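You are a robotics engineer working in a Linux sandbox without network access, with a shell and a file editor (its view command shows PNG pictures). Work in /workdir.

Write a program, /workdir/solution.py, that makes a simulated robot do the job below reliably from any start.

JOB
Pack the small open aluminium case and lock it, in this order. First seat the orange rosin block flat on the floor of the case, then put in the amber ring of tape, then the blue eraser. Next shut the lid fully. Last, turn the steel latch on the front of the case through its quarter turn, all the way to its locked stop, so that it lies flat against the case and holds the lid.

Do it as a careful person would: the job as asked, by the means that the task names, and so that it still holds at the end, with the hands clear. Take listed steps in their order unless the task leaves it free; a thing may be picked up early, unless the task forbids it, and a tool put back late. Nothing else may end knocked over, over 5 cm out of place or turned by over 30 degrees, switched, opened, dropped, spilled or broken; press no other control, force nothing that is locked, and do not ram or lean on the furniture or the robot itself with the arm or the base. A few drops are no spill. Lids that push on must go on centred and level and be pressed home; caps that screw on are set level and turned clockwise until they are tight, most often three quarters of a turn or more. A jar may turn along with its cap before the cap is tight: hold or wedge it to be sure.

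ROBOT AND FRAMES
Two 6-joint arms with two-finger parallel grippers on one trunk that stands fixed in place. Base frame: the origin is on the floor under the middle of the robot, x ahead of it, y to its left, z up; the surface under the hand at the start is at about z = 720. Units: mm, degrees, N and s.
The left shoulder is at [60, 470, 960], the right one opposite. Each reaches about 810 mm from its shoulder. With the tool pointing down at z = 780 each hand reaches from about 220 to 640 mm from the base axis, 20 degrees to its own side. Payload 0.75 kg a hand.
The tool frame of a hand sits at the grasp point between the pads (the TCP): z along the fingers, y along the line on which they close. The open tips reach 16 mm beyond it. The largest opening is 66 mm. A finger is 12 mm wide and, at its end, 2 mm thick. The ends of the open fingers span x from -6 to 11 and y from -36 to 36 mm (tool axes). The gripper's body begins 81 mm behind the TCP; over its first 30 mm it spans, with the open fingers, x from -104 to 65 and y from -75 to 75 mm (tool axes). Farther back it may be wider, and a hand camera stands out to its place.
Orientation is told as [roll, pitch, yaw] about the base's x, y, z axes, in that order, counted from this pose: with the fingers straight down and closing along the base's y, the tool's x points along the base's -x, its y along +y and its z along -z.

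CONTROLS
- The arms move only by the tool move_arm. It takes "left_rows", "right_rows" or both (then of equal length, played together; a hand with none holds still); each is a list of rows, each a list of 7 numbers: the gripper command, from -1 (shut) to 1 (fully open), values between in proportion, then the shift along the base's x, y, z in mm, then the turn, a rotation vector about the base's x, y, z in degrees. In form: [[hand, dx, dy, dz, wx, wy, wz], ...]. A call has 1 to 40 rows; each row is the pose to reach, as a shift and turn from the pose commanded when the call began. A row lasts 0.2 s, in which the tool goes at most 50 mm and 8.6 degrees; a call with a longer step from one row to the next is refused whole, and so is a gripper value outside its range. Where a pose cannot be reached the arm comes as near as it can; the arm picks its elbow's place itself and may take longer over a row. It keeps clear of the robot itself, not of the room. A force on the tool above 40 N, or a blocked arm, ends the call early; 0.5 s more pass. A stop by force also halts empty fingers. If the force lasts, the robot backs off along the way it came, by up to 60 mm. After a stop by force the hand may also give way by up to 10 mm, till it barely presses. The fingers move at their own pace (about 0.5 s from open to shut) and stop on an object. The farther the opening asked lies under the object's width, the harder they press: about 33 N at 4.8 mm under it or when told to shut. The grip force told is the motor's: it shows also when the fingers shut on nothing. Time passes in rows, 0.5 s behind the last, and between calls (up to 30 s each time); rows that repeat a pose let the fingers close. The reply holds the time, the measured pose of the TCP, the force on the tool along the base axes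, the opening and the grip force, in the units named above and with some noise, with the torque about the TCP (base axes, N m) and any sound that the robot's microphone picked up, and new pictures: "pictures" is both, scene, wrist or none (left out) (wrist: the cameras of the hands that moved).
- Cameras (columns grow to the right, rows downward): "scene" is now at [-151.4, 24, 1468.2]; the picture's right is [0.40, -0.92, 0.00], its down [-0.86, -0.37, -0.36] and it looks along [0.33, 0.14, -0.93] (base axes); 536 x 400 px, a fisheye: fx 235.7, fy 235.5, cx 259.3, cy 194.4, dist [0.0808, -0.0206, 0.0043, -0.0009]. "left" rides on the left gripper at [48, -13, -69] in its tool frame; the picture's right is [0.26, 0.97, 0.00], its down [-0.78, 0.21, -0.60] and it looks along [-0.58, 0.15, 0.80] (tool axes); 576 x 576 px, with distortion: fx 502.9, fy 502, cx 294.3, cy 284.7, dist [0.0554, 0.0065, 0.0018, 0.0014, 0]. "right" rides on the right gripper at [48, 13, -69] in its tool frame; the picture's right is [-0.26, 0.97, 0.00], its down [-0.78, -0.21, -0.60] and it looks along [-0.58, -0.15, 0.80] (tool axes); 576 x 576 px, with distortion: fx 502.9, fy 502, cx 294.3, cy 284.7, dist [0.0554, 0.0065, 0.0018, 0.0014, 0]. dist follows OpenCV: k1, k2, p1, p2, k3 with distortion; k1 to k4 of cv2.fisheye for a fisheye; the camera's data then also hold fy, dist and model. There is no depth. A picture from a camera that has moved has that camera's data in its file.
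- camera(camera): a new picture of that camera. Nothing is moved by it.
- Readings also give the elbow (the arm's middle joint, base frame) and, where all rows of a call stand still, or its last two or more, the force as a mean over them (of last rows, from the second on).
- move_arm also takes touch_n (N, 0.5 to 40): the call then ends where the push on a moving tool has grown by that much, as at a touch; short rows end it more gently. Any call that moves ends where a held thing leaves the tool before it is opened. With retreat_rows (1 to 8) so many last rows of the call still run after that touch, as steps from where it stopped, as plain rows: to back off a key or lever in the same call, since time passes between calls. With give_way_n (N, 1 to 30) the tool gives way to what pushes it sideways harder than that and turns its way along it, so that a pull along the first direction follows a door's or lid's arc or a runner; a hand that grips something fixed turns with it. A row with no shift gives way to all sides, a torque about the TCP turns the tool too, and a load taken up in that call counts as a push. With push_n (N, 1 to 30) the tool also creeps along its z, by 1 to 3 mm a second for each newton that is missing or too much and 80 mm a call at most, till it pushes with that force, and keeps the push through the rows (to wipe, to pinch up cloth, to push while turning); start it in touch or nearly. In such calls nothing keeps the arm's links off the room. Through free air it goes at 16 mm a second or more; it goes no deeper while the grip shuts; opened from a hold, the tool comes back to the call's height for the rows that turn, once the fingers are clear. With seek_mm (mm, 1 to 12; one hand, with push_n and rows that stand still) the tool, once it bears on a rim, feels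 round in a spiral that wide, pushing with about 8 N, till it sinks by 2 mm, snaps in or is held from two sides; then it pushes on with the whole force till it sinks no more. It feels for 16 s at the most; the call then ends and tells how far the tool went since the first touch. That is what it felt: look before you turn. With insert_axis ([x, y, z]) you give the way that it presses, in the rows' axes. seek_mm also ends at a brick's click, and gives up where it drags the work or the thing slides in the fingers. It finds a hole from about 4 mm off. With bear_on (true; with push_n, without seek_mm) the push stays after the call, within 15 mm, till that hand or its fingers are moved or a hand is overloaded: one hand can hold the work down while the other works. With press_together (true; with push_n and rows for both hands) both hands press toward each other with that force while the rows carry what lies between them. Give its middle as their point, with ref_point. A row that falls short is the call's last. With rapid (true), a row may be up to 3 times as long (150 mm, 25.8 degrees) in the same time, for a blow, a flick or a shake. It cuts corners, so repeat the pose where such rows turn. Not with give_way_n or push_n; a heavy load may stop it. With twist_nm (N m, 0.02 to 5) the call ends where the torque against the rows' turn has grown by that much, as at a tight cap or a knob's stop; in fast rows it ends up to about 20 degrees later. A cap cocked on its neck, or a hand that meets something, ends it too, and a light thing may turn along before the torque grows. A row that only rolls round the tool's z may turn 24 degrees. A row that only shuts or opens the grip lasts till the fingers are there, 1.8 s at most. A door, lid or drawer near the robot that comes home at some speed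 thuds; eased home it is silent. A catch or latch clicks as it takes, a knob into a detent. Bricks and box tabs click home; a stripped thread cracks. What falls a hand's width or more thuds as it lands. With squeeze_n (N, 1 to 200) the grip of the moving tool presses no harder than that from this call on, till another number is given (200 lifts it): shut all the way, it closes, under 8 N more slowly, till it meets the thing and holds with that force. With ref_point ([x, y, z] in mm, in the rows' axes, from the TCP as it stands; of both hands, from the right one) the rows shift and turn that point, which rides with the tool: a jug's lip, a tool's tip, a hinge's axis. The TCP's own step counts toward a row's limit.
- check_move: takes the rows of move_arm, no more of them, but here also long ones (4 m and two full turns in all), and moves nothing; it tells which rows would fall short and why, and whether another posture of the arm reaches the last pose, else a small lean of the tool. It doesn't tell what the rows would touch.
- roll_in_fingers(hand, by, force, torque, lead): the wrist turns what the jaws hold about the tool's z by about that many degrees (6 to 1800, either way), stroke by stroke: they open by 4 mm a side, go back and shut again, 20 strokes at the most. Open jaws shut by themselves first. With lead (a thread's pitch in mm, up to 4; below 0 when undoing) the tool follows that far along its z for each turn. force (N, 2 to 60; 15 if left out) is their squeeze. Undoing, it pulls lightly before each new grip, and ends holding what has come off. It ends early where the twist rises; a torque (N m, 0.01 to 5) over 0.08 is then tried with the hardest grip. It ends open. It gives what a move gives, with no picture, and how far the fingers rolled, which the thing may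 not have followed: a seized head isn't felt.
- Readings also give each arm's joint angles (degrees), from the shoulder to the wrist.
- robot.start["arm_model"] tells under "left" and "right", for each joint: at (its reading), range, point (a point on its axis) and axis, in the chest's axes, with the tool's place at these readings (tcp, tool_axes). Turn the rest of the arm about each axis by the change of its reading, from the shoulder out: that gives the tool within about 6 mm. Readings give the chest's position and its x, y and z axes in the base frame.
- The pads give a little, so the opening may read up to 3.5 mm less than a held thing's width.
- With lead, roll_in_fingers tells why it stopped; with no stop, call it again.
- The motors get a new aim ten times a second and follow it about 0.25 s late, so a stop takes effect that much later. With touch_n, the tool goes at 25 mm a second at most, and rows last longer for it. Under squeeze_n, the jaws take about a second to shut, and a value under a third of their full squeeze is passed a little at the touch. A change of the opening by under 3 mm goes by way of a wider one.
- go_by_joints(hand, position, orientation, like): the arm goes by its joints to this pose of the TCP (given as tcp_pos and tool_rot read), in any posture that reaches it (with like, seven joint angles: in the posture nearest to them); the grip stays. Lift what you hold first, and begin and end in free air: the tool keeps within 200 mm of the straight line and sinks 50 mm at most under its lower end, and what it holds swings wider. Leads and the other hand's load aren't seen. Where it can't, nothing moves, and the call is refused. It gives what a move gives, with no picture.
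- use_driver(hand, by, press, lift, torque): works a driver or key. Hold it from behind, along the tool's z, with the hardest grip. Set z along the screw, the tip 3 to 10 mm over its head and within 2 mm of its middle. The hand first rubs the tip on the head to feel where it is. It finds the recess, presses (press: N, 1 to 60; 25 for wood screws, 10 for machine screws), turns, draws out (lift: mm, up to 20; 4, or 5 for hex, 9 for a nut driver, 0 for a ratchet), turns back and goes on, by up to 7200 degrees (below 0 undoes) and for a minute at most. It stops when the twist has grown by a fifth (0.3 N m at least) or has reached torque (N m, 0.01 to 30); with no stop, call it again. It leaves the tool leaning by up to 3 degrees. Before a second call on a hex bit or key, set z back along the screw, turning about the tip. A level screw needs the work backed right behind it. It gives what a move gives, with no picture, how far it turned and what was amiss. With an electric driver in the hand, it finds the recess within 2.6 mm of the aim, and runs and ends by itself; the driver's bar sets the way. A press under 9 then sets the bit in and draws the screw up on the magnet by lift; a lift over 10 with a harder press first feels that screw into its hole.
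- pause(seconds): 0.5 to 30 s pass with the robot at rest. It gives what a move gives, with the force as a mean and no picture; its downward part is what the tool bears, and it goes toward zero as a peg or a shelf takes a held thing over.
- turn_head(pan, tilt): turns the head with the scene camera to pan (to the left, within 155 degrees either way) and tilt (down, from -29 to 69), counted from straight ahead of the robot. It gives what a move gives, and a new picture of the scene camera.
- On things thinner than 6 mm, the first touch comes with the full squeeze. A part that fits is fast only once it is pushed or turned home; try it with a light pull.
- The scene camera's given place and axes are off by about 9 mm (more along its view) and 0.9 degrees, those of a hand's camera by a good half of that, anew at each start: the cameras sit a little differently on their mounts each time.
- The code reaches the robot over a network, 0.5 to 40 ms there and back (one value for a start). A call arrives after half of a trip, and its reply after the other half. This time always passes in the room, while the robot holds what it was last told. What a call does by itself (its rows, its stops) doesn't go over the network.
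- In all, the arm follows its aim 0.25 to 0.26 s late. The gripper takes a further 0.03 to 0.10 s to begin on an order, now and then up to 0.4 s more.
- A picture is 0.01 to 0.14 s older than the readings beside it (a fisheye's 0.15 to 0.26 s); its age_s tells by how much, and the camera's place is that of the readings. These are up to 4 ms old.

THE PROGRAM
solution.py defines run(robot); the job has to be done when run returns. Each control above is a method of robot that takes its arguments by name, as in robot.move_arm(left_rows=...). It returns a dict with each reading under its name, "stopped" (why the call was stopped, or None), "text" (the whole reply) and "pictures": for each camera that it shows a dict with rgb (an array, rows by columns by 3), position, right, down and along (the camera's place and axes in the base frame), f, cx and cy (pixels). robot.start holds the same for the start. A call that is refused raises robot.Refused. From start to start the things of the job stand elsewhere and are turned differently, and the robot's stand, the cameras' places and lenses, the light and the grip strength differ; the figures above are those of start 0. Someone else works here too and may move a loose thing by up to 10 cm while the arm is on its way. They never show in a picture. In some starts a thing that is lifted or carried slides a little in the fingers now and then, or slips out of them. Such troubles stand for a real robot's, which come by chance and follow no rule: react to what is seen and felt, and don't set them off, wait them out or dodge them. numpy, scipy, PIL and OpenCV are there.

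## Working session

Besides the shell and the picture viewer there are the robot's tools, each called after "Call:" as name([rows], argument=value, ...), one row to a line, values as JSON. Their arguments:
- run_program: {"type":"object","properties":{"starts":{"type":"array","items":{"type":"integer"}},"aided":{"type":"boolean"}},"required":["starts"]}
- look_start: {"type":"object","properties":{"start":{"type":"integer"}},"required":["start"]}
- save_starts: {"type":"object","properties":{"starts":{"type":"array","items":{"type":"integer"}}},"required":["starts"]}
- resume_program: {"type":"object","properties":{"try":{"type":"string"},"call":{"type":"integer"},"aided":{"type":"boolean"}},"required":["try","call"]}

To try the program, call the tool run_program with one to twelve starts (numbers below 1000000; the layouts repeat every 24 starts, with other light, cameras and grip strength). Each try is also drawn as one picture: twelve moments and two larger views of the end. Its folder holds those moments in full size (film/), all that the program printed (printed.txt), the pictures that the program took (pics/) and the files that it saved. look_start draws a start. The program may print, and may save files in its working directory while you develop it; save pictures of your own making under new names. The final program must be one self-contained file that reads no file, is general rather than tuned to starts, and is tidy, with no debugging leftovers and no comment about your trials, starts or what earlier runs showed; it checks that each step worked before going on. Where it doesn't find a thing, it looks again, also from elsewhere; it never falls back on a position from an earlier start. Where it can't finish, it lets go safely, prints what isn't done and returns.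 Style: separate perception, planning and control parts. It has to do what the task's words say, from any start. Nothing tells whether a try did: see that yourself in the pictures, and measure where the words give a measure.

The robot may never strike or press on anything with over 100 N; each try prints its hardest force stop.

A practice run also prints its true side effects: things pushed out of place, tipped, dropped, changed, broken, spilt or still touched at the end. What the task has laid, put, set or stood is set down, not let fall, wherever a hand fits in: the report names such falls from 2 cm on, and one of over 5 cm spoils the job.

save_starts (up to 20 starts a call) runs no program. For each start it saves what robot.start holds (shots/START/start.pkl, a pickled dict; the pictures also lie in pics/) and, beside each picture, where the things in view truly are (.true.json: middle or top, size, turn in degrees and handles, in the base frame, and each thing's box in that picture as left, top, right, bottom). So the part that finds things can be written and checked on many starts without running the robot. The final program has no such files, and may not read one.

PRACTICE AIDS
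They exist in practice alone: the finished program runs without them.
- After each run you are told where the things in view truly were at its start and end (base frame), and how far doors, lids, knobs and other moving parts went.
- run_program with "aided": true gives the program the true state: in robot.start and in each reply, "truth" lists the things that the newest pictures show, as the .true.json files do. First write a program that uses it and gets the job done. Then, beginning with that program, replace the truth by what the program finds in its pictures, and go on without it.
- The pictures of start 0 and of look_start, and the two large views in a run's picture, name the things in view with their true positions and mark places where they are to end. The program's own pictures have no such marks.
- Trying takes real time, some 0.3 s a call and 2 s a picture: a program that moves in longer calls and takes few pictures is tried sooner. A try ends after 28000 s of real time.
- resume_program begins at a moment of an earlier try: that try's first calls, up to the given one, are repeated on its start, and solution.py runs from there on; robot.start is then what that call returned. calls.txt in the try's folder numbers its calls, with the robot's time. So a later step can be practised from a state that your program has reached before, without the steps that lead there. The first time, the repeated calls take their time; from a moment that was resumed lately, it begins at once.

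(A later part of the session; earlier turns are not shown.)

View /workdir/pics/m.png

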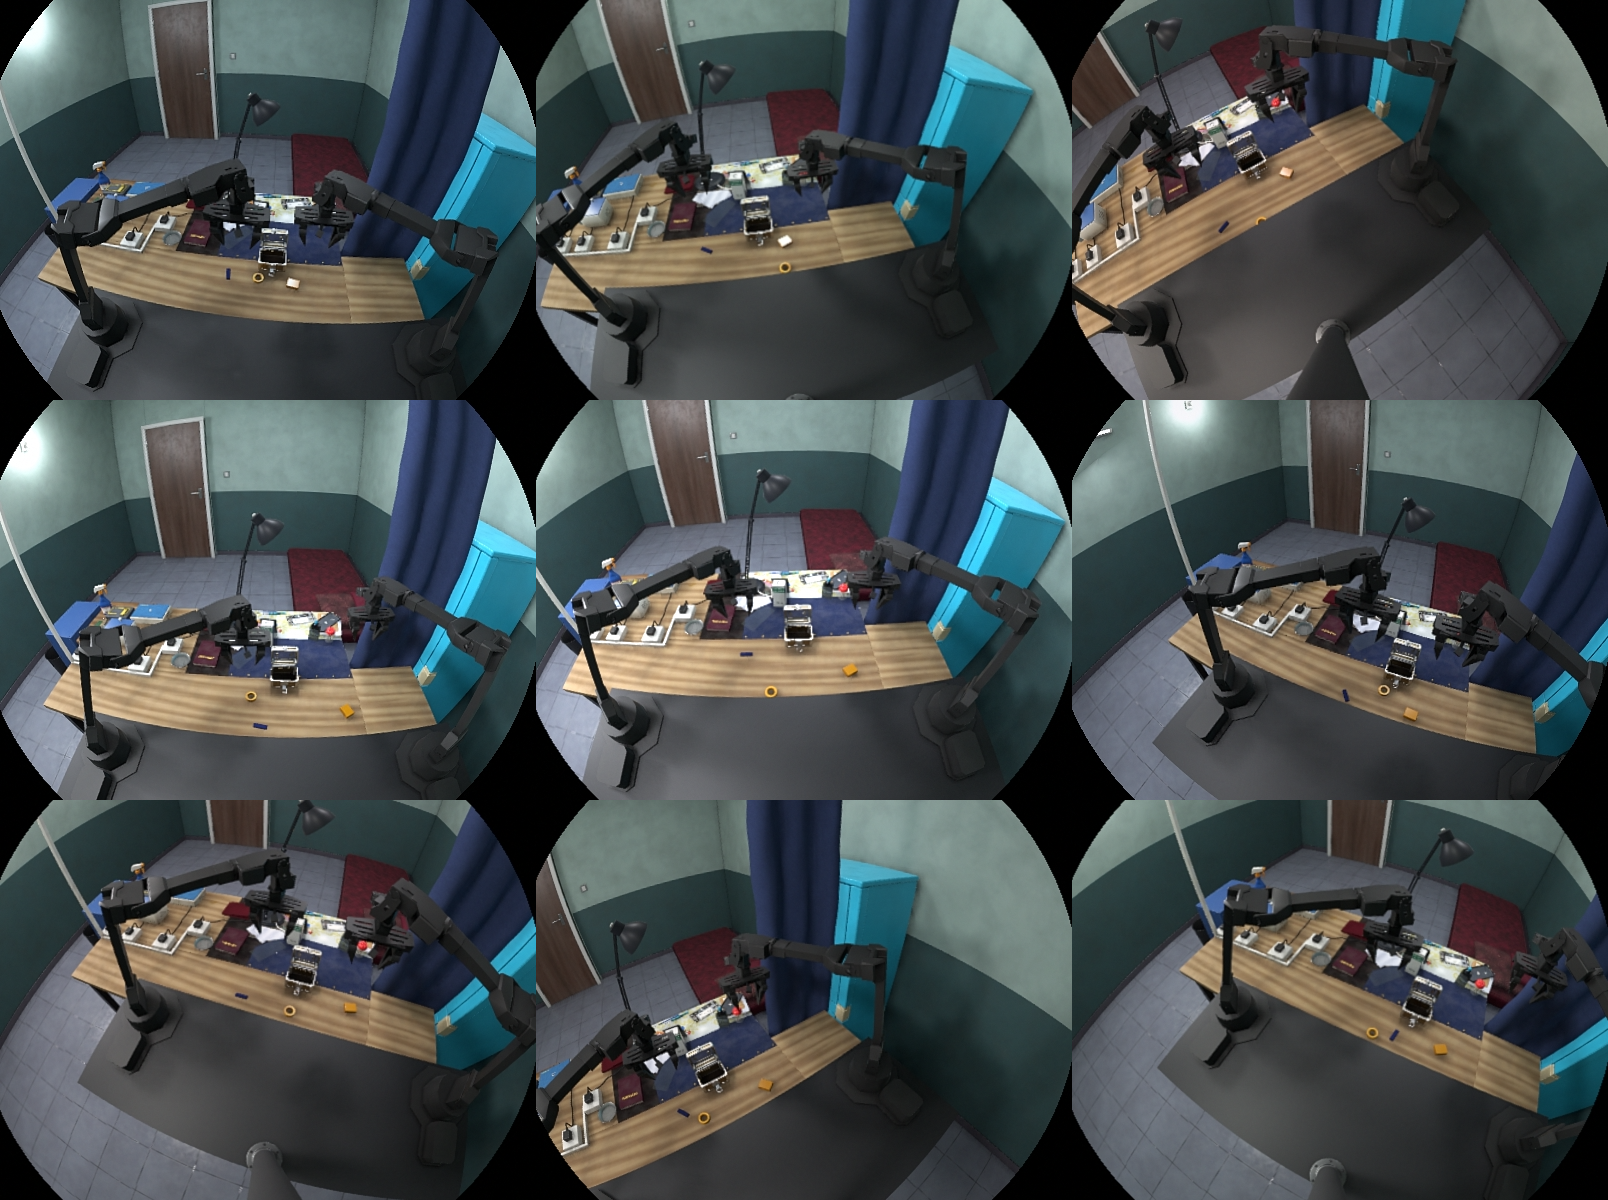

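```bash
mkdir -p /workdir/dev && cd /workdir && cat > dev/xlib.py <<'E'
import numpy as np, pickle, cv2
from scipy.spatial.transform import Rotation as Rot
R0=np.diag([-1.,1.,-1.])
def RR(roll=0,pitch=0,yaw=0): return Rot.from_euler('xyz',[roll,pitch,yaw],degrees=True).as_matrix()@R0
def Rz(a): return Rot.from_euler('z',a,degrees=True).as_matrix()
def Ry(a): return Rot.from_euler('y',a,degrees=True).as_matrix()
def Rx(a): return Rot.from_euler('x',a,degrees=True).as_matrix()
class X:
    def __init__(s,robot):
        s.r=robot; s.last=dict(robot.start); s.log=[('start',robot.start)]
        s.g={h:(1. if robot.start[h+'_width']>60 else (-1. if robot.start[h+'_gripper_force']>3 else robot.start[h+'_width']/33-1)) for h in('left','right')}
    def note(s,tag,rep):
        s.last.update({k:v for k,v in rep.items() if k not in('pictures','truth')}); 
        s.log.append((tag,{**s.last,**rep})); return rep
    def pose(s,h): return np.array(s.last[h+'_tcp_pos']),RR(*s.last[h+'_tool_rot'])
    def show(s,h,tag=''):
        l=s.last; print(tag,h,'t',l['time_s'],'p',l[h+'_tcp_pos'],'r',l[h+'_tool_rot'],'F',l[h+'_ft_force'],'w',l[h+'_width'],l[h+'_gripper_force'],'q',l[h+'_joint angles'],l['stopped'], l.get('sound',''))
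    def rel(s,h,d,w=(0,0,0),g=None,step=35,hold=0,tag='',**k):
        if g is not None: s.g[h]=g
        d=np.array(d,float);w=np.array(w,float)
        n=int(max(1,np.ceil(np.linalg.norm(d)/step),np.ceil(np.linalg.norm(w)/8)))
        rows=[[s.g[h],*(d*(i+1)/n),*(w*(i+1)/n)] for i in range(n)]
        rows+= [rows[-1]]*hold
        rep=s.note(tag,s.r.move_arm(**{h+'_rows':[[float(v) for v in r] for r in rows]},**k)); s.show(h,tag); return rep
    def go(s,h,p,R,**k):
        p0,Ra=s.pose(h)
        return s.rel(h,np.array(p)-p0,Rot.from_matrix(R@Ra.T).as_rotvec(degrees=True),**k)
    def cam(s,c,tag=''): return s.note(tag,s.r.camera(camera=c))
    def save(s): pickle.dump(s.log,open('log.pkl','wb'))
def look_pose(target,R,dist,h):
    sg=-1 if h=='left' else 1
    c=np.array([48,13*sg,-69.]); a=np.array([-.58,-.15*sg,.8])
    return np.array(target)-R@(c+a*dist)
E
cat > dev/e1.py <<'E'
def run(robot):
    x=X(robot)
    try:
        r=x.note('head',robot.turn_head(pan=0,tilt=58)); print(r['text'])
        C=np.array([470,0,760.])
        x.go('right',[300,-280,950],RR())
        for i,(R,d) in enumerate([(RR(0,25,0),260),(RR(),220),(RR(0,-25,0),200),(RR(0,-25,-60),220)]):
            r=x.go('left',look_pose(C,R,d,'left'),R,pictures='wrist',tag='c%d'%i)
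        print(r['text']); print(list(r.keys()))
        R=RR(0,-54,-90)
        x.go('left',[330,150,900],R)
        x.go('right',[360,-100,840],RR(),tag='g0'); x.cam('left','g0')
        x.go('right',[360,-100,840],RR(0,0,90),tag='g1'); x.cam('left','g1')
        x.go('right',[360,-100,840],RR(0,0,90),g=-1,hold=3,tag='g2',pictures='both'); r=x.cam('left','g2');print(r['text'])
        x.go('right',[360,-100,840],RR(0,0,90),g=0,hold=3,tag='g3',pictures='wrist')
    finally: x.save()
E
cat dev/xlib.py dev/e1.py > solution.py
```

```text
(no output)
```

Call:
run_program(starts=[0], aided=true)

```text
start 0: the program ran to its end; ended at 19 s after 14 calls; force stops 0; side effects: none; picture: runs/003_start0/film.png
truly, at the start (base frame, mm): rosin block middle [426.0, -242.0, 728.0], turned 169.0 degrees; parts case top [470.0, 0.0, 723.0], turned -90.0 degrees; amber tape roll middle [271.0, -17.0, 726.0], turned 30.0 degrees; blue eraser middle [267.0, 97.0, 724.0], turned -7.0 degrees; parts case lid middle [537.0, 0.0, 805.0], turned to 100.0 degrees (shut 0.0, open 100.0); parts case latch middle [415.0, 0.0, 743.0], turned to 80.0 degrees (shut 0.0, open 80.0); parts case handle middle [554.0, 0.0, 817.0], turned to 0.0 degrees (shut 0.0, open 178.0); aluminium parts case middle [470.0, 0.0, 745.0], turned -90.0 degrees; navy curtain middle [574.0, -482.0, 1033.0], its own corners [[554.0, -649.0, 153.0], [583.0, -308.0, 154.0], [587.0, -305.0, 1910.0], [569.0, -650.0, 1910.0]], 2% lying open
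truly, at the end (base frame, mm): rosin block middle [426.0, -242.0, 728.0], turned 169.0 degrees; amber tape roll middle [271.0, -17.0, 726.0], turned 30.0 degrees; blue eraser middle [267.0, 97.0, 724.0], turned -7.0 degrees; parts case lid middle [537.0, 0.0, 805.0], turned to 100.0 degrees (shut 0.0, open 100.0); parts case latch middle [415.0, 0.0, 743.0], turned to 80.0 degrees (shut 0.0, open 80.0); aluminium parts case middle [470.0, 0.0, 745.0], turned -90.0 degrees; glass screen guard middle [602.0, 171.0, 720.0], turned 142.0 degrees; sealed cleaner tin middle [679.0, 73.0, 788.0], turned 83.0 degrees; repair book middle [595.0, 338.0, 727.0], turned 86.0 degrees; alcohol bottle middle [719.0, -152.0, 766.0], turned 72.0 degrees; toothpick pot cap middle [709.0, -226.0, 784.0], turned 90.0 degrees; phone display middle [727.0, 67.0, 792.0], turned 173.0 degrees; white wiping rag middle [693.0, 213.0, 724.0], its own corners [[693.0, 114.0, 721.0], [629.0, 206.0, 721.0], [696.0, 307.0, 721.0], [631.0, 221.0, 723.0]], 58% lying open; steel parts dish middle [540.0, 455.0, 728.0], turned 90.0 degrees
truly, parts that move: parts case lid turns from 0 (shut) to 100 (open) degrees: 100 at the start, 100 to 100 on the way, 100 at the end; parts case latch turns from 0 (shut) to 80 (open) degrees: 80 at the start, 80 to 80 on the way, 80 at the end; parts case handle turns from 0 (shut) to 178 (open) degrees: 0 at the start, 0 to 0 on the way, 0 at the end; repair book cover turns from 0 (shut) to 180 (open) degrees: -0 at the start, -0 to -0 on the way, -0 at the end
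, 0.3, 68.5, 37.8] None 
c0 left t 4.4 p [362.3, 31.0, 993.7] r [-0.2, 13.8, 0.0] F [-8.8, 10.0, -2.7] w 66.0 0.1 q [51.4, 54.5, 0.0, 15.7, 12.3, 117.9, 56.4] None 
c1 left t 5.7 p [390.0, -17.6, 868.8] r [0.7, 0.6, 0.1] F [-14.9, 23.1, -1.1] w 66.0 0.0 q [55.9, 62.0, 0.0, 24.1, 0.1, 94.9, 56.0] None 
c2 left t 7.0 p [366.9, -12.7, 791.1] r [1.8, -24.4, -1.0] F [9.8, -22.6, -6.9] w 66.0 0.1 q [65.3, 50.0, 0.0, 66.5, -27.2, 57.2, 78.3] None 
c3 left t 9.3 p [395.2, 86.9, 830.3] r [-3.2, -24.3, -59.0] F [10.2, -12.6, -7.4] w 66.0 0.0 q [45.4, 28.2, 0.0, 99.6, 17.3, 30.4, -27.6] None 
time_s: 9.3
left_tcp_pos: [395.2, 86.9, 830.3]
left_tool_rot: [-3.2, -24.3, -59.0]
left_ft_force: [10.2, -12.6, -7.4]
left_torque: [-0.16, -0.37, 0.04]
left_width: 66.0
left_gripper_force: 0.0
left_joint angles: [45.4, 28.2, 0.0, 99.6, 17.3, 30.4, -27.6]
left_elbow: [190.7, 333.3, 1196.7]
right_tcp_pos: [300.3, -281.4, 949.5]
right_tool_rot: [-0.2, 0.6, 0.1]
right_ft_force: [7.7, 6.5, -1.7]
right_torque: [0.05, 0.05, -0.01]
right_width: 66.0
right_gripper_force: 0.1
right_joint angles: [37.9, -5.5, 0.0, 118.1, 0.3, 68.0, 37.7]
right_elbow: [85.3, -453.4, 1261.3]
left joints allow a turn about the tool's z of: [140.0, -200.0]
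chest position: [0.1, -0.1, 960.1]
chest axes: [[1.0, 0.0, 0.0], [0.0, 1.0, 0.0], [0.0, 0.0, 1.0]]
head pan, tilt: [0.0, 58.0]
['stopped', 'text', 'time_s', 'left_tcp_pos', 'left_tool_rot', 'left_ft_force', 'left_torque', 'left_width', 'left_gripper_force', 'left_joint angles', 'left_elbow', 'right_tcp_pos', 'right_tool_rot', 'right_ft_force', 'right_torque', 'right_width', 'right_gripper_force', 'right_joint angles', 'right_elbow', "left joints allow a turn about the tool's z of", 'chest position', 'chest axes', 'head pan, tilt', 'truth', 'pictures']
 left t 11.0 p [332.2, 147.0, 908.5] r [-2.2, -54.7, -88.1] F [10.5, -7.8, -6.0] w 66.0 0.1 q [30.3, 10.6, 0.0, 126.7, 82.2, 45.8, -123.0] None 
g0 right t 12.9 p [359.2, -105.7, 844.9] r [0.4, -0.5, -0.4] F [-11.3, -14.1, -0.8] w 66.0 0.0 q [50.6, 30.9, 0.0, 87.3, -0.1, 61.2, 51.0] None 
g1 right t 16.0 p [359.2, -96.5, 837.1] r [1.1, -0.3, 90.1] F [-12.5, -14.6, 0.8] w 66.0 0.1 q [50.9, 33.5, 0.0, 84.5, 1.1, 62.5, -39.8] None 
g2 right t 17.3 p [360.4, -98.3, 836.6] r [0.6, 0.4, 90.0] F [4.2, 6.1, 2.9] w 0.3 26.0 q [51.0, 33.5, 0.0, 84.5, 0.2, 62.7, -39.2] None 
taken
g3 right t 18.7 p [357.9, -101.5, 831.4] r [0.5, 0.8, 90.0] F [12.7, 14.7, -3.3] w 33.1 0.0 q [51.1, 33.5, 0.0, 85.6, -0.1, 61.9, -38.9] None
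```

```bash
cd /workdir; ls runs/003_start0 runs/003_start0/pics | tr '\n' ' '; cat > dev/mont.py <<'E'
import sys,numpy as np
from PIL import Image,ImageDraw
def mont(ims,n=3,out='/workdir/pics/m.png',labels=None,scale=1):
    ims=[Image.open(i).convert('RGB') if isinstance(i,str) else Image.fromarray(i).convert('RGB') for i in ims]
    if scale!=1: ims=[i.resize((int(i.width*scale),int(i.height*scale)),Image.LANCZOS) for i in ims]
    w=max(i.width for i in ims);h=max(i.height for i in ims)
    M=Image.new('RGB',(w*min(n,len(ims)),h*((len(ims)+n-1)//n)))
    for k,i in enumerate(ims):
        M.paste(i,(w*(k%n),h*(k//n)))
        if labels: ImageDraw.Draw(M).text((w*(k%n)+3,h*(k//n)+3),str(labels[k]),fill=(0,255,0))
    M.save(out)
if __name__=='__main__':
    fs=sys.argv[3:]
    mont(fs,int(sys.argv[1]),labels=[f.split('/')[-1] for f in fs],scale=float(sys.argv[2]))
E
python3 dev/mont.py 3 1 $(ls runs/003_start0/pics/*left.png runs/003_start0/pics/*right.png | grep -v /000_)
```

```text
runs/003_start0: calls.txt film film.png log.pkl pics printed.txt solution.py  runs/003_start0/pics: 000_left.json 000_left.png 000_right.json 000_right.png 000_scene.json 000_scene.png 001_scene.json 001_scene.png 003_left.json 003_left.png 004_left.json 004_left.png 005_left.json 005_left.png 007_left.json 007_left.png 011_left.json 011_left.png 013_left.json 013_left.png 014_right.json 014_right.png 014_scene.json 014_scene.png 015_left.json 015_left.png 016_right.json 016_right.png 
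```

View /workdir/pics/m.png

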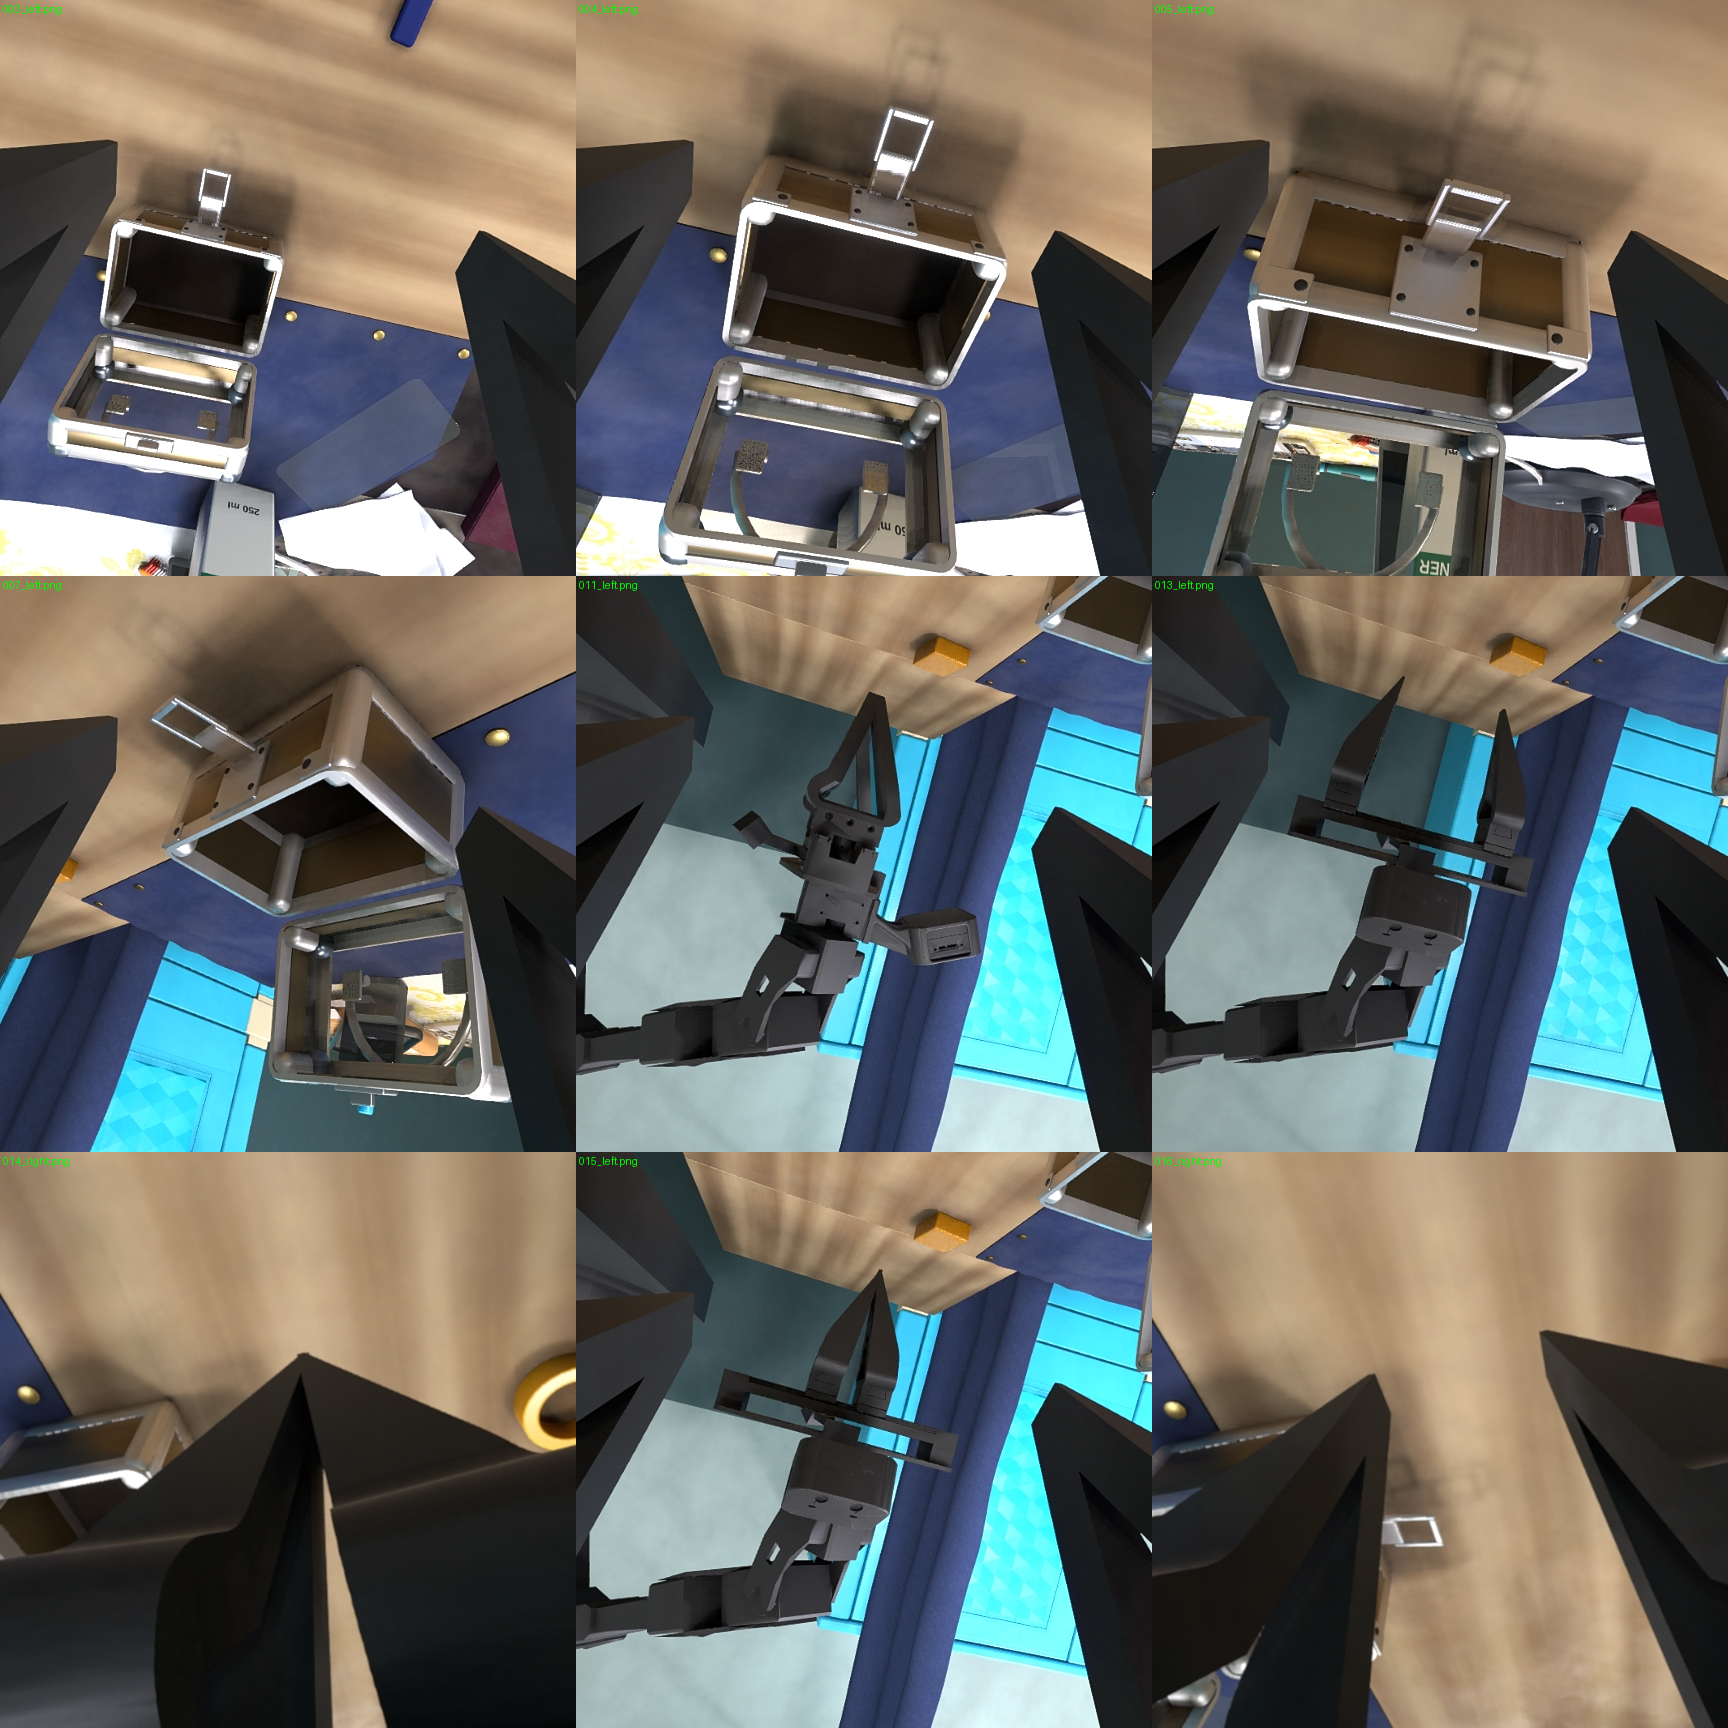

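```bash
cd /workdir; cat > dev/a1.py <<'E'
import sys; sys.path.insert(0,'dev')
from xlib import *
from mont import mont
ims=[]
for s in range(0,12):
    st=pickle.load(open(f'shots/{s}/start.pkl','rb'))
    for h in ['left','right']:
        p=st['pictures'][h]; R=RR(*st[h+'_tool_rot'])
        if s<5: print(s,h,(R.T@(p['position']-st[h+'_tcp_pos'])).round(1),(R.T@p['right']).round(3),(R.T@p['along']).round(3),p['f'],p['cx'],p['cy'],p['dist'],p['rgb'].shape)
    ims.append(st['pictures']['left']['rgb'])
mont(ims,4,scale=.65,labels=range(12))
E
python3 dev/a1.py
```

```text
0 left [ 48.1 -13.  -69.3] [0.256 0.967 0.001] [-0.578  0.152  0.802] 502.9 294.3 284.7 [0.0554 0.0065 0.0018 0.0014 0.    ] (576, 576, 3)
0 right [ 48.5  12.7 -69.1] [-0.257  0.966  0.   ] [-0.578 -0.154  0.801] 502.9 294.3 284.7 [0.0554 0.0065 0.0018 0.0014 0.    ] (576, 576, 3)
1 left [ 48.1 -12.7 -69.3] [0.255 0.967 0.002] [-0.579  0.151  0.801] 502.9 294.3 284.7 [0.0554 0.0065 0.0018 0.0014 0.    ] (576, 576, 3)
1 right [ 48.5  12.7 -68.7] [-0.256  0.967  0.   ] [-0.579 -0.153  0.801] 502.9 294.3 284.7 [0.0554 0.0065 0.0018 0.0014 0.    ] (576, 576, 3)
2 left [ 48.1 -12.3 -69.1] [0.257 0.967 0.   ] [-0.575  0.153  0.804] 502.9 294.3 284.7 [0.0554 0.0065 0.0018 0.0014 0.    ] (576, 576, 3)
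2 right [ 48.2  13.2 -68.8] [-0.256  0.967  0.001] [-0.575 -0.153  0.803] 502.9 294.3 284.7 [0.0554 0.0065 0.0018 0.0014 0.    ] (576, 576, 3)
3 left [ 47.8 -12.3 -69.1] [ 0.255  0.967 -0.001] [-0.577  0.153  0.802] 502.9 294.3 284.7 [0.0554 0.0065 0.0018 0.0014 0.    ] (576, 576, 3)
3 right [ 46.9  12.9 -68.8] [-0.256  0.967  0.   ] [-0.577 -0.153  0.803] 502.9 294.3 284.7 [0.0554 0.0065 0.0018 0.0014 0.    ] (576, 576, 3)
4 left [ 47.8 -12.4 -69.2] [ 0.254  0.967 -0.   ] [-0.577  0.152  0.803] 502.9 294.3 284.7 [0.0554 0.0065 0.0018 0.0014 0.    ] (576, 576, 3)
4 right [ 47.9  13.2 -68.9] [-0.257  0.966 -0.001] [-0.576 -0.153  0.803] 502.9 294.3 284.7 [0.0554 0.0065 0.0018 0.0014 0.    ] (576, 576, 3)
```

View /workdir/pics/m.png

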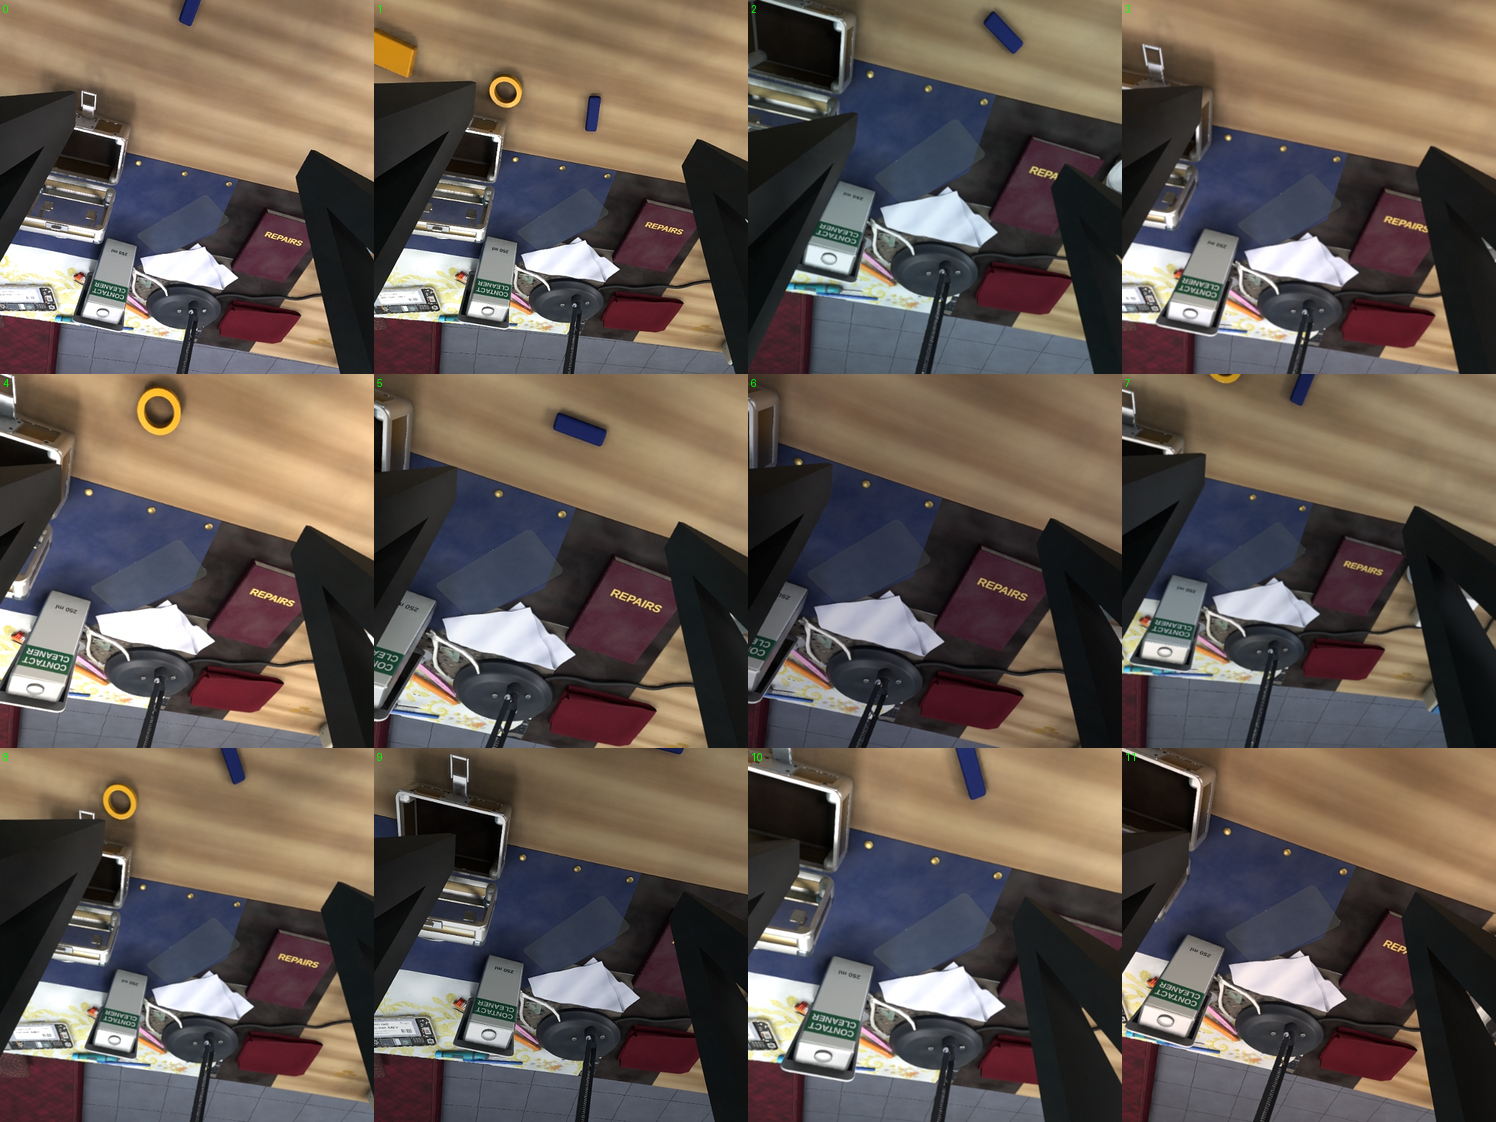

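```bash
cd /workdir; cat > dev/zoom.py <<'E'
import sys,cv2,numpy as np
def zoom(img,x0,y0,x1,y1,k,step=20):
    if isinstance(img,str): img=cv2.imread(img)[...,::-1]
    c=cv2.resize(np.ascontiguousarray(img[y0:y1,x0:x1]),None,fx=k,fy=k,interpolation=cv2.INTER_CUBIC)
    for x in range((x0//step+1)*step,x1,step):
        u=int((x-x0+.5)*k); cv2.line(c,(u,0),(u,8),(0,255,0),1); cv2.putText(c,str(x),(u-12,20),0,.38,(0,255,0))
    for y in range((y0//step+1)*step,y1,step):
        v=int((y-y0+.5)*k); cv2.line(c,(0,v),(8,v),(0,255,0),1); cv2.putText(c,str(y),(10,v+4),0,.38,(0,255,0))
    return c
E
python3 -c "
import sys; sys.path.insert(0,'dev')
from zoom import *; from mont import mont
mont([zoom('runs/003_start0/pics/004_left.png',130,90,450,420,3),zoom('runs/003_start0/pics/007_left.png',140,80,470,410,3)],2)"
```

```text
(no output)
```

View /workdir/pics/m.png

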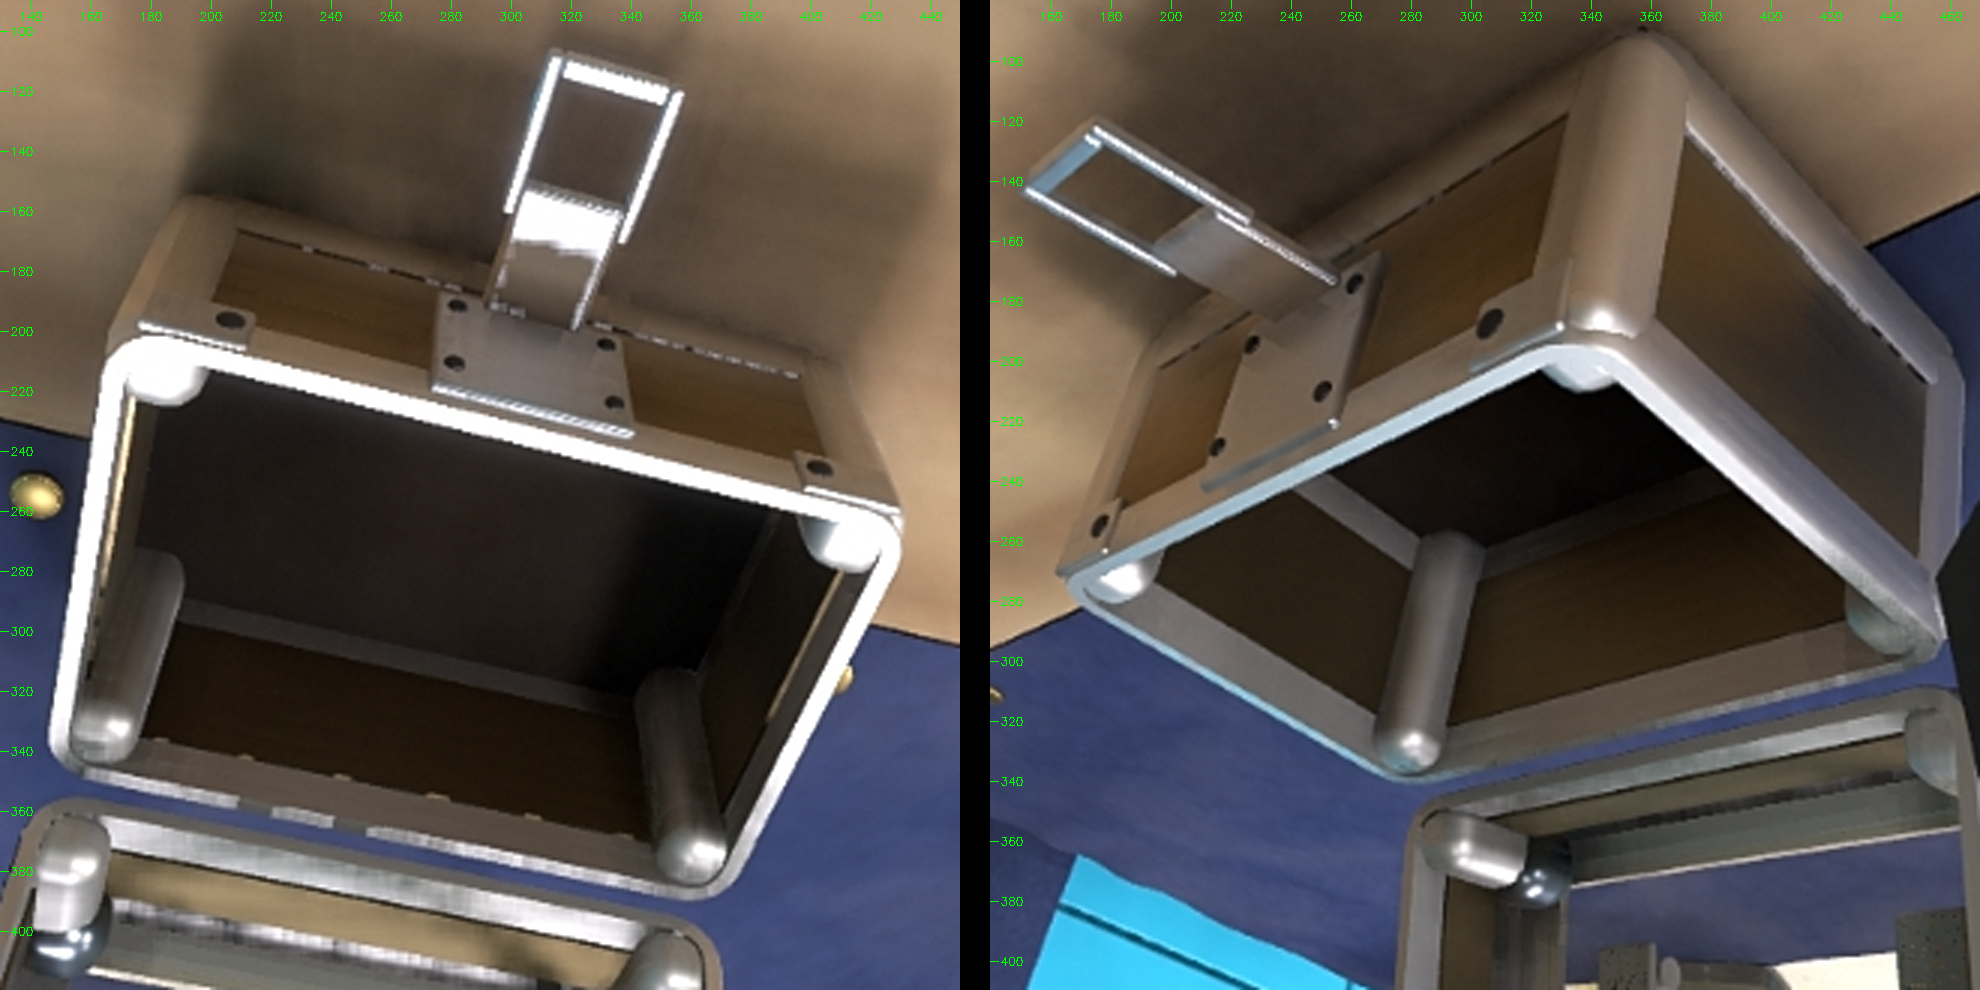

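```bash
cd /workdir; cat > dev/a2.py <<'E'
import sys; sys.path.insert(0,'dev')
from xlib import *
from mont import mont
from zoom import zoom
from scipy.optimize import least_squares
np.set_printoptions(precision=2,suppress=True,linewidth=150)
log=pickle.load(open('runs/003_start0/log.pkl','rb'))
P={t:r for t,r in log if r.get('pictures') and 'left' in r['pictures']}
def K(p): return np.array([[p['f'],0,p['cx']],[0,p['fy'],p['cy']],[0,0,1]])
def proj(p,X,d=np.zeros(6)):
    R=Rot.from_rotvec(d[3:],degrees=True).as_matrix()@np.array([p['right'],p['down'],p['along']]).T
    Y=(np.array(X,float)-p['position']-d[:3])@R
    return cv2.projectPoints(Y.reshape(-1,3),np.zeros(3),np.zeros(3),K(p),p['dist'])[0].reshape(-1,2)
L={'f':[(432,-54,770),(432,54,770)],'b':[(508,-54,770),(508,54,770)],'r':[(432,-54,770),(508,-54,770)],'l':[(432,54,770),(508,54,770)]}
obs={'c1':((130,90,0),{'f':[(250,350),(800,498)],'r':[(102,390),(55,700)],'b':[(120,790),(650,892)],'l':[(893,580),(745,868)]}),
 'c3':((140,80,990),{'f':[(1110,558),(1520,355)],'r':[(1090,607),(1370,772)],'b':[(1450,779),(1900,670)],'l':[(1650,372),(1930,608)]})}
for t,((x0,y0,o),ob) in obs.items():
    p=P[t]['pictures']['left']
    def res(d):
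        r=[]
        for k,pts in ob.items():
            a,b=proj(p,L[k],d); n=np.array([b[1]-a[1],a[0]-b[0]]);n/=np.linalg.norm(n)
            for u,v in pts: r.append((np.array([x0+(u-o)/3-.5,y0+v/3-.5])-a)@n)
        return r
    s=least_squares(res,np.zeros(6)); d=s.x
    tcp=np.array(P[t]['left_tcp_pos'])
    print(t,d,s.fun,'tcp err',Rot.from_rotvec(d[3:],degrees=True).apply(tcp-p['position'])+p['position']+d[:3]-tcp)
print([ (t['name'],t.get('box')) for t in P['c1']['truth']][:8])
E
python3 dev/a2.py; cat runs/003_start0/calls.txt | head -8 | cut -c1-200
```

```text
c1 [ 2.03  0.73  3.23 -1.22  1.78  1.07] [ 1.31 -1.57 -0.39  0.33 -0.88  1.21 -0.41  0.63] tcp err [-0.42  0.1   1.51]
c3 [ 1.8  -2.37 -0.31 -1.4   0.75  1.55] [ 0.19 -0.3   1.09 -1.58  0.25  0.11 -0.87  1.17] tcp err [ 2.76 -2.21  0.48]
[('rosin block', None), ('parts case', None), ('amber tape roll', None), ('blue eraser', None), ('parts case lid', None), ('parts case latch', None), ('aluminium parts case', None), ('parts case handle', None)]
1 1.3 s turn_head
2 2.8 s move_arm
3 4.4 s move_arm
4 5.7 s move_arm
5 7.0 s move_arm
6 9.3 s move_arm
7 11.0 s move_arm
8 12.9 s move_arm
```

```bash
cd /workdir; cat >> dev/xlib.py <<'E'
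def tr(rep):
    o=[]
    for t in rep.get('truth',[]):
        if t['name'] in('parts case lid','parts case latch','parts case handle'): o.append((t['name'][11:],t['now']))
        if t['name'] in('aluminium parts case','rosin block','amber tape roll','blue eraser'): o.append((t['name'][:5],t['centre'],t['yaw'],t['tilt']))
    print('    truth',o,[l for l in rep['text'].split('\n') if 'ound' in l or 'hear' in l])
E
cat > dev/e2.py <<'E'
def run(robot):
    x=X(robot)
    try:
        r=x.note('head',robot.turn_head(pan=0,tilt=52))
        R=RR(0,-35,-80)
        x.go('left',[400,200,950],R)
        x.go('left',look_pose([470,0,790],R,280,'left'),R)
        x.go('right',[580,0,920],RR(),g=-1)
        x.go('right',[580,0,846],RR())
        for X_ in (555,540,525,510,495,480):
            x.go('right',[X_,0,846],RR(),step=5,tag='push'); tr(x.cam('left'))
        x.go('right',[480,0,900],RR()); tr(x.cam('left'))
    finally: x.save()
E
cat dev/xlib.py dev/e2.py > solution.py
```

```text
(no output)
```

Call:
run_program(starts=[0], aided=true)

```text
start 0: the program ran to its end; ended at 16 s after 19 calls; force stops 0; side effects: none; picture: runs/004_start0/film.png
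truly, at the start (base frame, mm): rosin block middle [426.0, -242.0, 728.0], turned 169.0 degrees; parts case top [470.0, 0.0, 723.0], turned -90.0 degrees; amber tape roll middle [271.0, -17.0, 726.0], turned 30.0 degrees; blue eraser middle [267.0, 97.0, 724.0], turned -7.0 degrees; parts case lid middle [537.0, 0.0, 805.0], turned to 100.0 degrees (shut 0.0, open 100.0); parts case latch middle [415.0, 0.0, 743.0], turned to 80.0 degrees (shut 0.0, open 80.0); parts case handle middle [554.0, 0.0, 817.0], turned to 0.0 degrees (shut 0.0, open 178.0); aluminium parts case middle [470.0, 0.0, 745.0], turned -90.0 degrees; navy curtain middle [574.0, -482.0, 1033.0], its own corners [[554.0, -649.0, 153.0], [583.0, -308.0, 154.0], [587.0, -305.0, 1910.0], [569.0, -650.0, 1910.0]], 2% lying open
truly, at the end (base frame, mm): rosin block middle [426.0, -242.0, 728.0], turned 169.0 degrees; parts case top [470.0, 0.0, 723.0], turned -90.0 degrees; amber tape roll middle [271.0, -17.0, 726.0], turned 30.0 degrees; blue eraser middle [267.0, 97.0, 724.0], turned -7.0 degrees; parts case lid middle [537.0, 0.0, 805.0], turned to 100.0 degrees (shut 0.0, open 100.0); parts case latch middle [415.0, 0.0, 743.0], turned to 80.0 degrees (shut 0.0, open 80.0); parts case handle middle [554.0, 0.0, 817.0], turned to 0.0 degrees (shut 0.0, open 178.0); aluminium parts case middle [470.0, 0.0, 745.0], turned -90.0 degrees; repair book cover middle [595.0, 338.0, 734.0], turned to -0.0 degrees (shut 0.0, open 180.0); sealed cleaner tin middle [679.0, 73.0, 788.0], turned 83.0 degrees; alcohol bottle cap middle [719.0, -152.0, 822.0], turned 72.0 degrees; white wiping rag middle [693.0, 213.0, 724.0], its own corners [[693.0, 114.0, 721.0], [629.0, 206.0, 721.0], [696.0, 307.0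, 721.0], [631.0, 221.0, 723.0]], 58% lying open; phone display middle [727.0, 67.0, 792.0], turned 173.0 degrees; alcohol bottle middle [719.0, -152.0, 766.0], turned 72.0 degrees; toothpick pot cap middle [709.0, -226.0, 784.0], turned 90.0 degrees; steel parts dish middle [540.0, 455.0, 728.0], turned 90.0 degrees
truly, parts that move: parts case lid turns from 0 (shut) to 100 (open) degrees: 100 at the start, 100 to 100 on the way, 100 at the end; parts case latch turns from 0 (shut) to 80 (open) degrees: 80 at the start, 80 to 80 on the way, 80 at the end; parts case handle turns from 0 (shut) to 178 (open) degrees: 0 at the start, 0 to 0 on the way, 0 at the end; repair book cover turns from 0 (shut) to 180 (open) degrees: -0 at the start, -0 to -0 on the way, -0 at the end; lamp lower arm turns from -15 (shut) to 35 (open) degrees: -0 at the start, -0 to -0 on the way, -0 at the end; nipper handle turns from 0 (shut) to 28 (open) degrees: -0 at the start, -0 to -0 on the way, -0 at the end
 
    truth [('rosin', [426.0, -242.0, 728.0], 169.0, 0), ('amber', [271.0, -17.0, 726.0], 30.0, 0), ('blue ', [267.0, 97.0, 724.0], -7.0, 0), ('lid', 100.0), ('latch', 80.0), ('handle', 0.0), ('alumi', [470.0, 0.0, 745.0], -90.0, 0)] []
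push right t 10.1 p [465.3, -70.3, 961.6] r [-0.4, 0.5, 0.1] F [-4.4, -2.7, 3.1] w 0.0 25.6 q [44.6, 58.9, 0.0, 12.2, 0.1, 109.6, 44.4] None 
    truth [('rosin', [426.0, -242.0, 728.0], 169.0, 0), ('amber', [271.0, -17.0, 726.0], 30.0, 0), ('blue ', [267.0, 97.0, 724.0], -7.0, 0), ('lid', 100.0), ('latch', 80.0), ('handle', 0.0), ('alumi', [470.0, 0.0, 745.0], -90.0, 0)] []
push right t 11.0 p [466.6, -69.3, 957.0] r [-0.4, 0.5, 0.1] F [-4.0, -2.2, 4.0] w 0.0 26.1 q [44.6, 59.4, 0.0, 12.1, 0.0, 109.2, 44.4] None 
    truth [('rosin', [426.0, -242.0, 728.0], 169.0, 0), ('amber', [271.0, -17.0, 726.0], 30.0, 0), ('blue ', [267.0, 97.0, 724.0], -7.0, 0), ('lid', 100.0), ('latch', 80.0), ('handle', 0.0), ('alumi', [470.0, 0.0, 745.0], -90.0, 0)] []
push right t 12.2 p [469.0, -67.1, 949.4] r [-0.3, 0.3, 0.1] F [-2.8, -2.2, 4.5] w 0.0 25.7 q [44.6, 60.2, 0.0, 12.0, 0.0, 108.2, 44.4] None 
    truth [('rosin', [426.0, -242.0, 728.0], 169.0, 0), ('amber', [271.0, -17.0, 726.0], 30.0, 0), ('blue ', [267.0, 97.0, 724.0], -7.0, 0), ('lid', 100.0), ('latch', 80.0), ('handle', 0.0), ('alumi', [470.0, 0.0, 745.0], -90.0, 0)] []
push right t 13.1 p [469.5, -65.3, 945.0] r [-0.3, 0.3, 0.1] F [-2.2, -2.5, 3.9] w 0.0 25.5 q [44.6, 60.6, 0.0, 12.1, 0.0, 107.7, 44.5] None 
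    truth [('rosin', [426.0, -242.0, 728.0], 169.0, 0), ('amber', [271.0, -17.0, 726.0], 30.0, 0), ('blue ', [267.0, 97.0, 724.0], -7.0, 0), ('lid', 100.0), ('latch', 80.0), ('handle', 0.0), ('alumi', [470.0, 0.0, 745.0], -90.0, 0)] []
push right t 15.0 p [469.4, -52.5, 918.2] r [0.0, 0.0, 0.1] F [-1.7, -1.9, 3.6] w 0.0 25.9 q [45.6, 63.3, 0.0, 12.0, 0.0, 104.7, 45.4] None 
    truth [('rosin', [426.0, -242.0, 728.0], 169.0, 0), ('amber', [271.0, -17.0, 726.0], 30.0, 0), ('blue ', [267.0, 97.0, 724.0], -7.0, 0), ('lid', 100.0), ('latch', 80.0), ('handle', 0.0), ('alumi', [470.0, 0.0, 745.0], -90.0, 0)] []
 right t 15.8 p [468.8, -51.4, 917.5] r [0.0, 0.0, 0.1] F [-0.3, -1.2, 4.0] w 0.0 25.7 q [45.7, 63.4, 0.0, 12.0, 0.0, 104.7, 45.5] None 
    truth [('rosin', [426.0, -242.0, 728.0], 169.0, 0), ('amber', [271.0, -17.0, 726.0], 30.0, 0), ('blue ', [267.0, 97.0, 724.0], -7.0, 0), ('lid', 100.0), ('latch', 80.0), ('handle', 0.0), ('alumi', [470.0, 0.0, 745.0], -90.0, 0)] []
```

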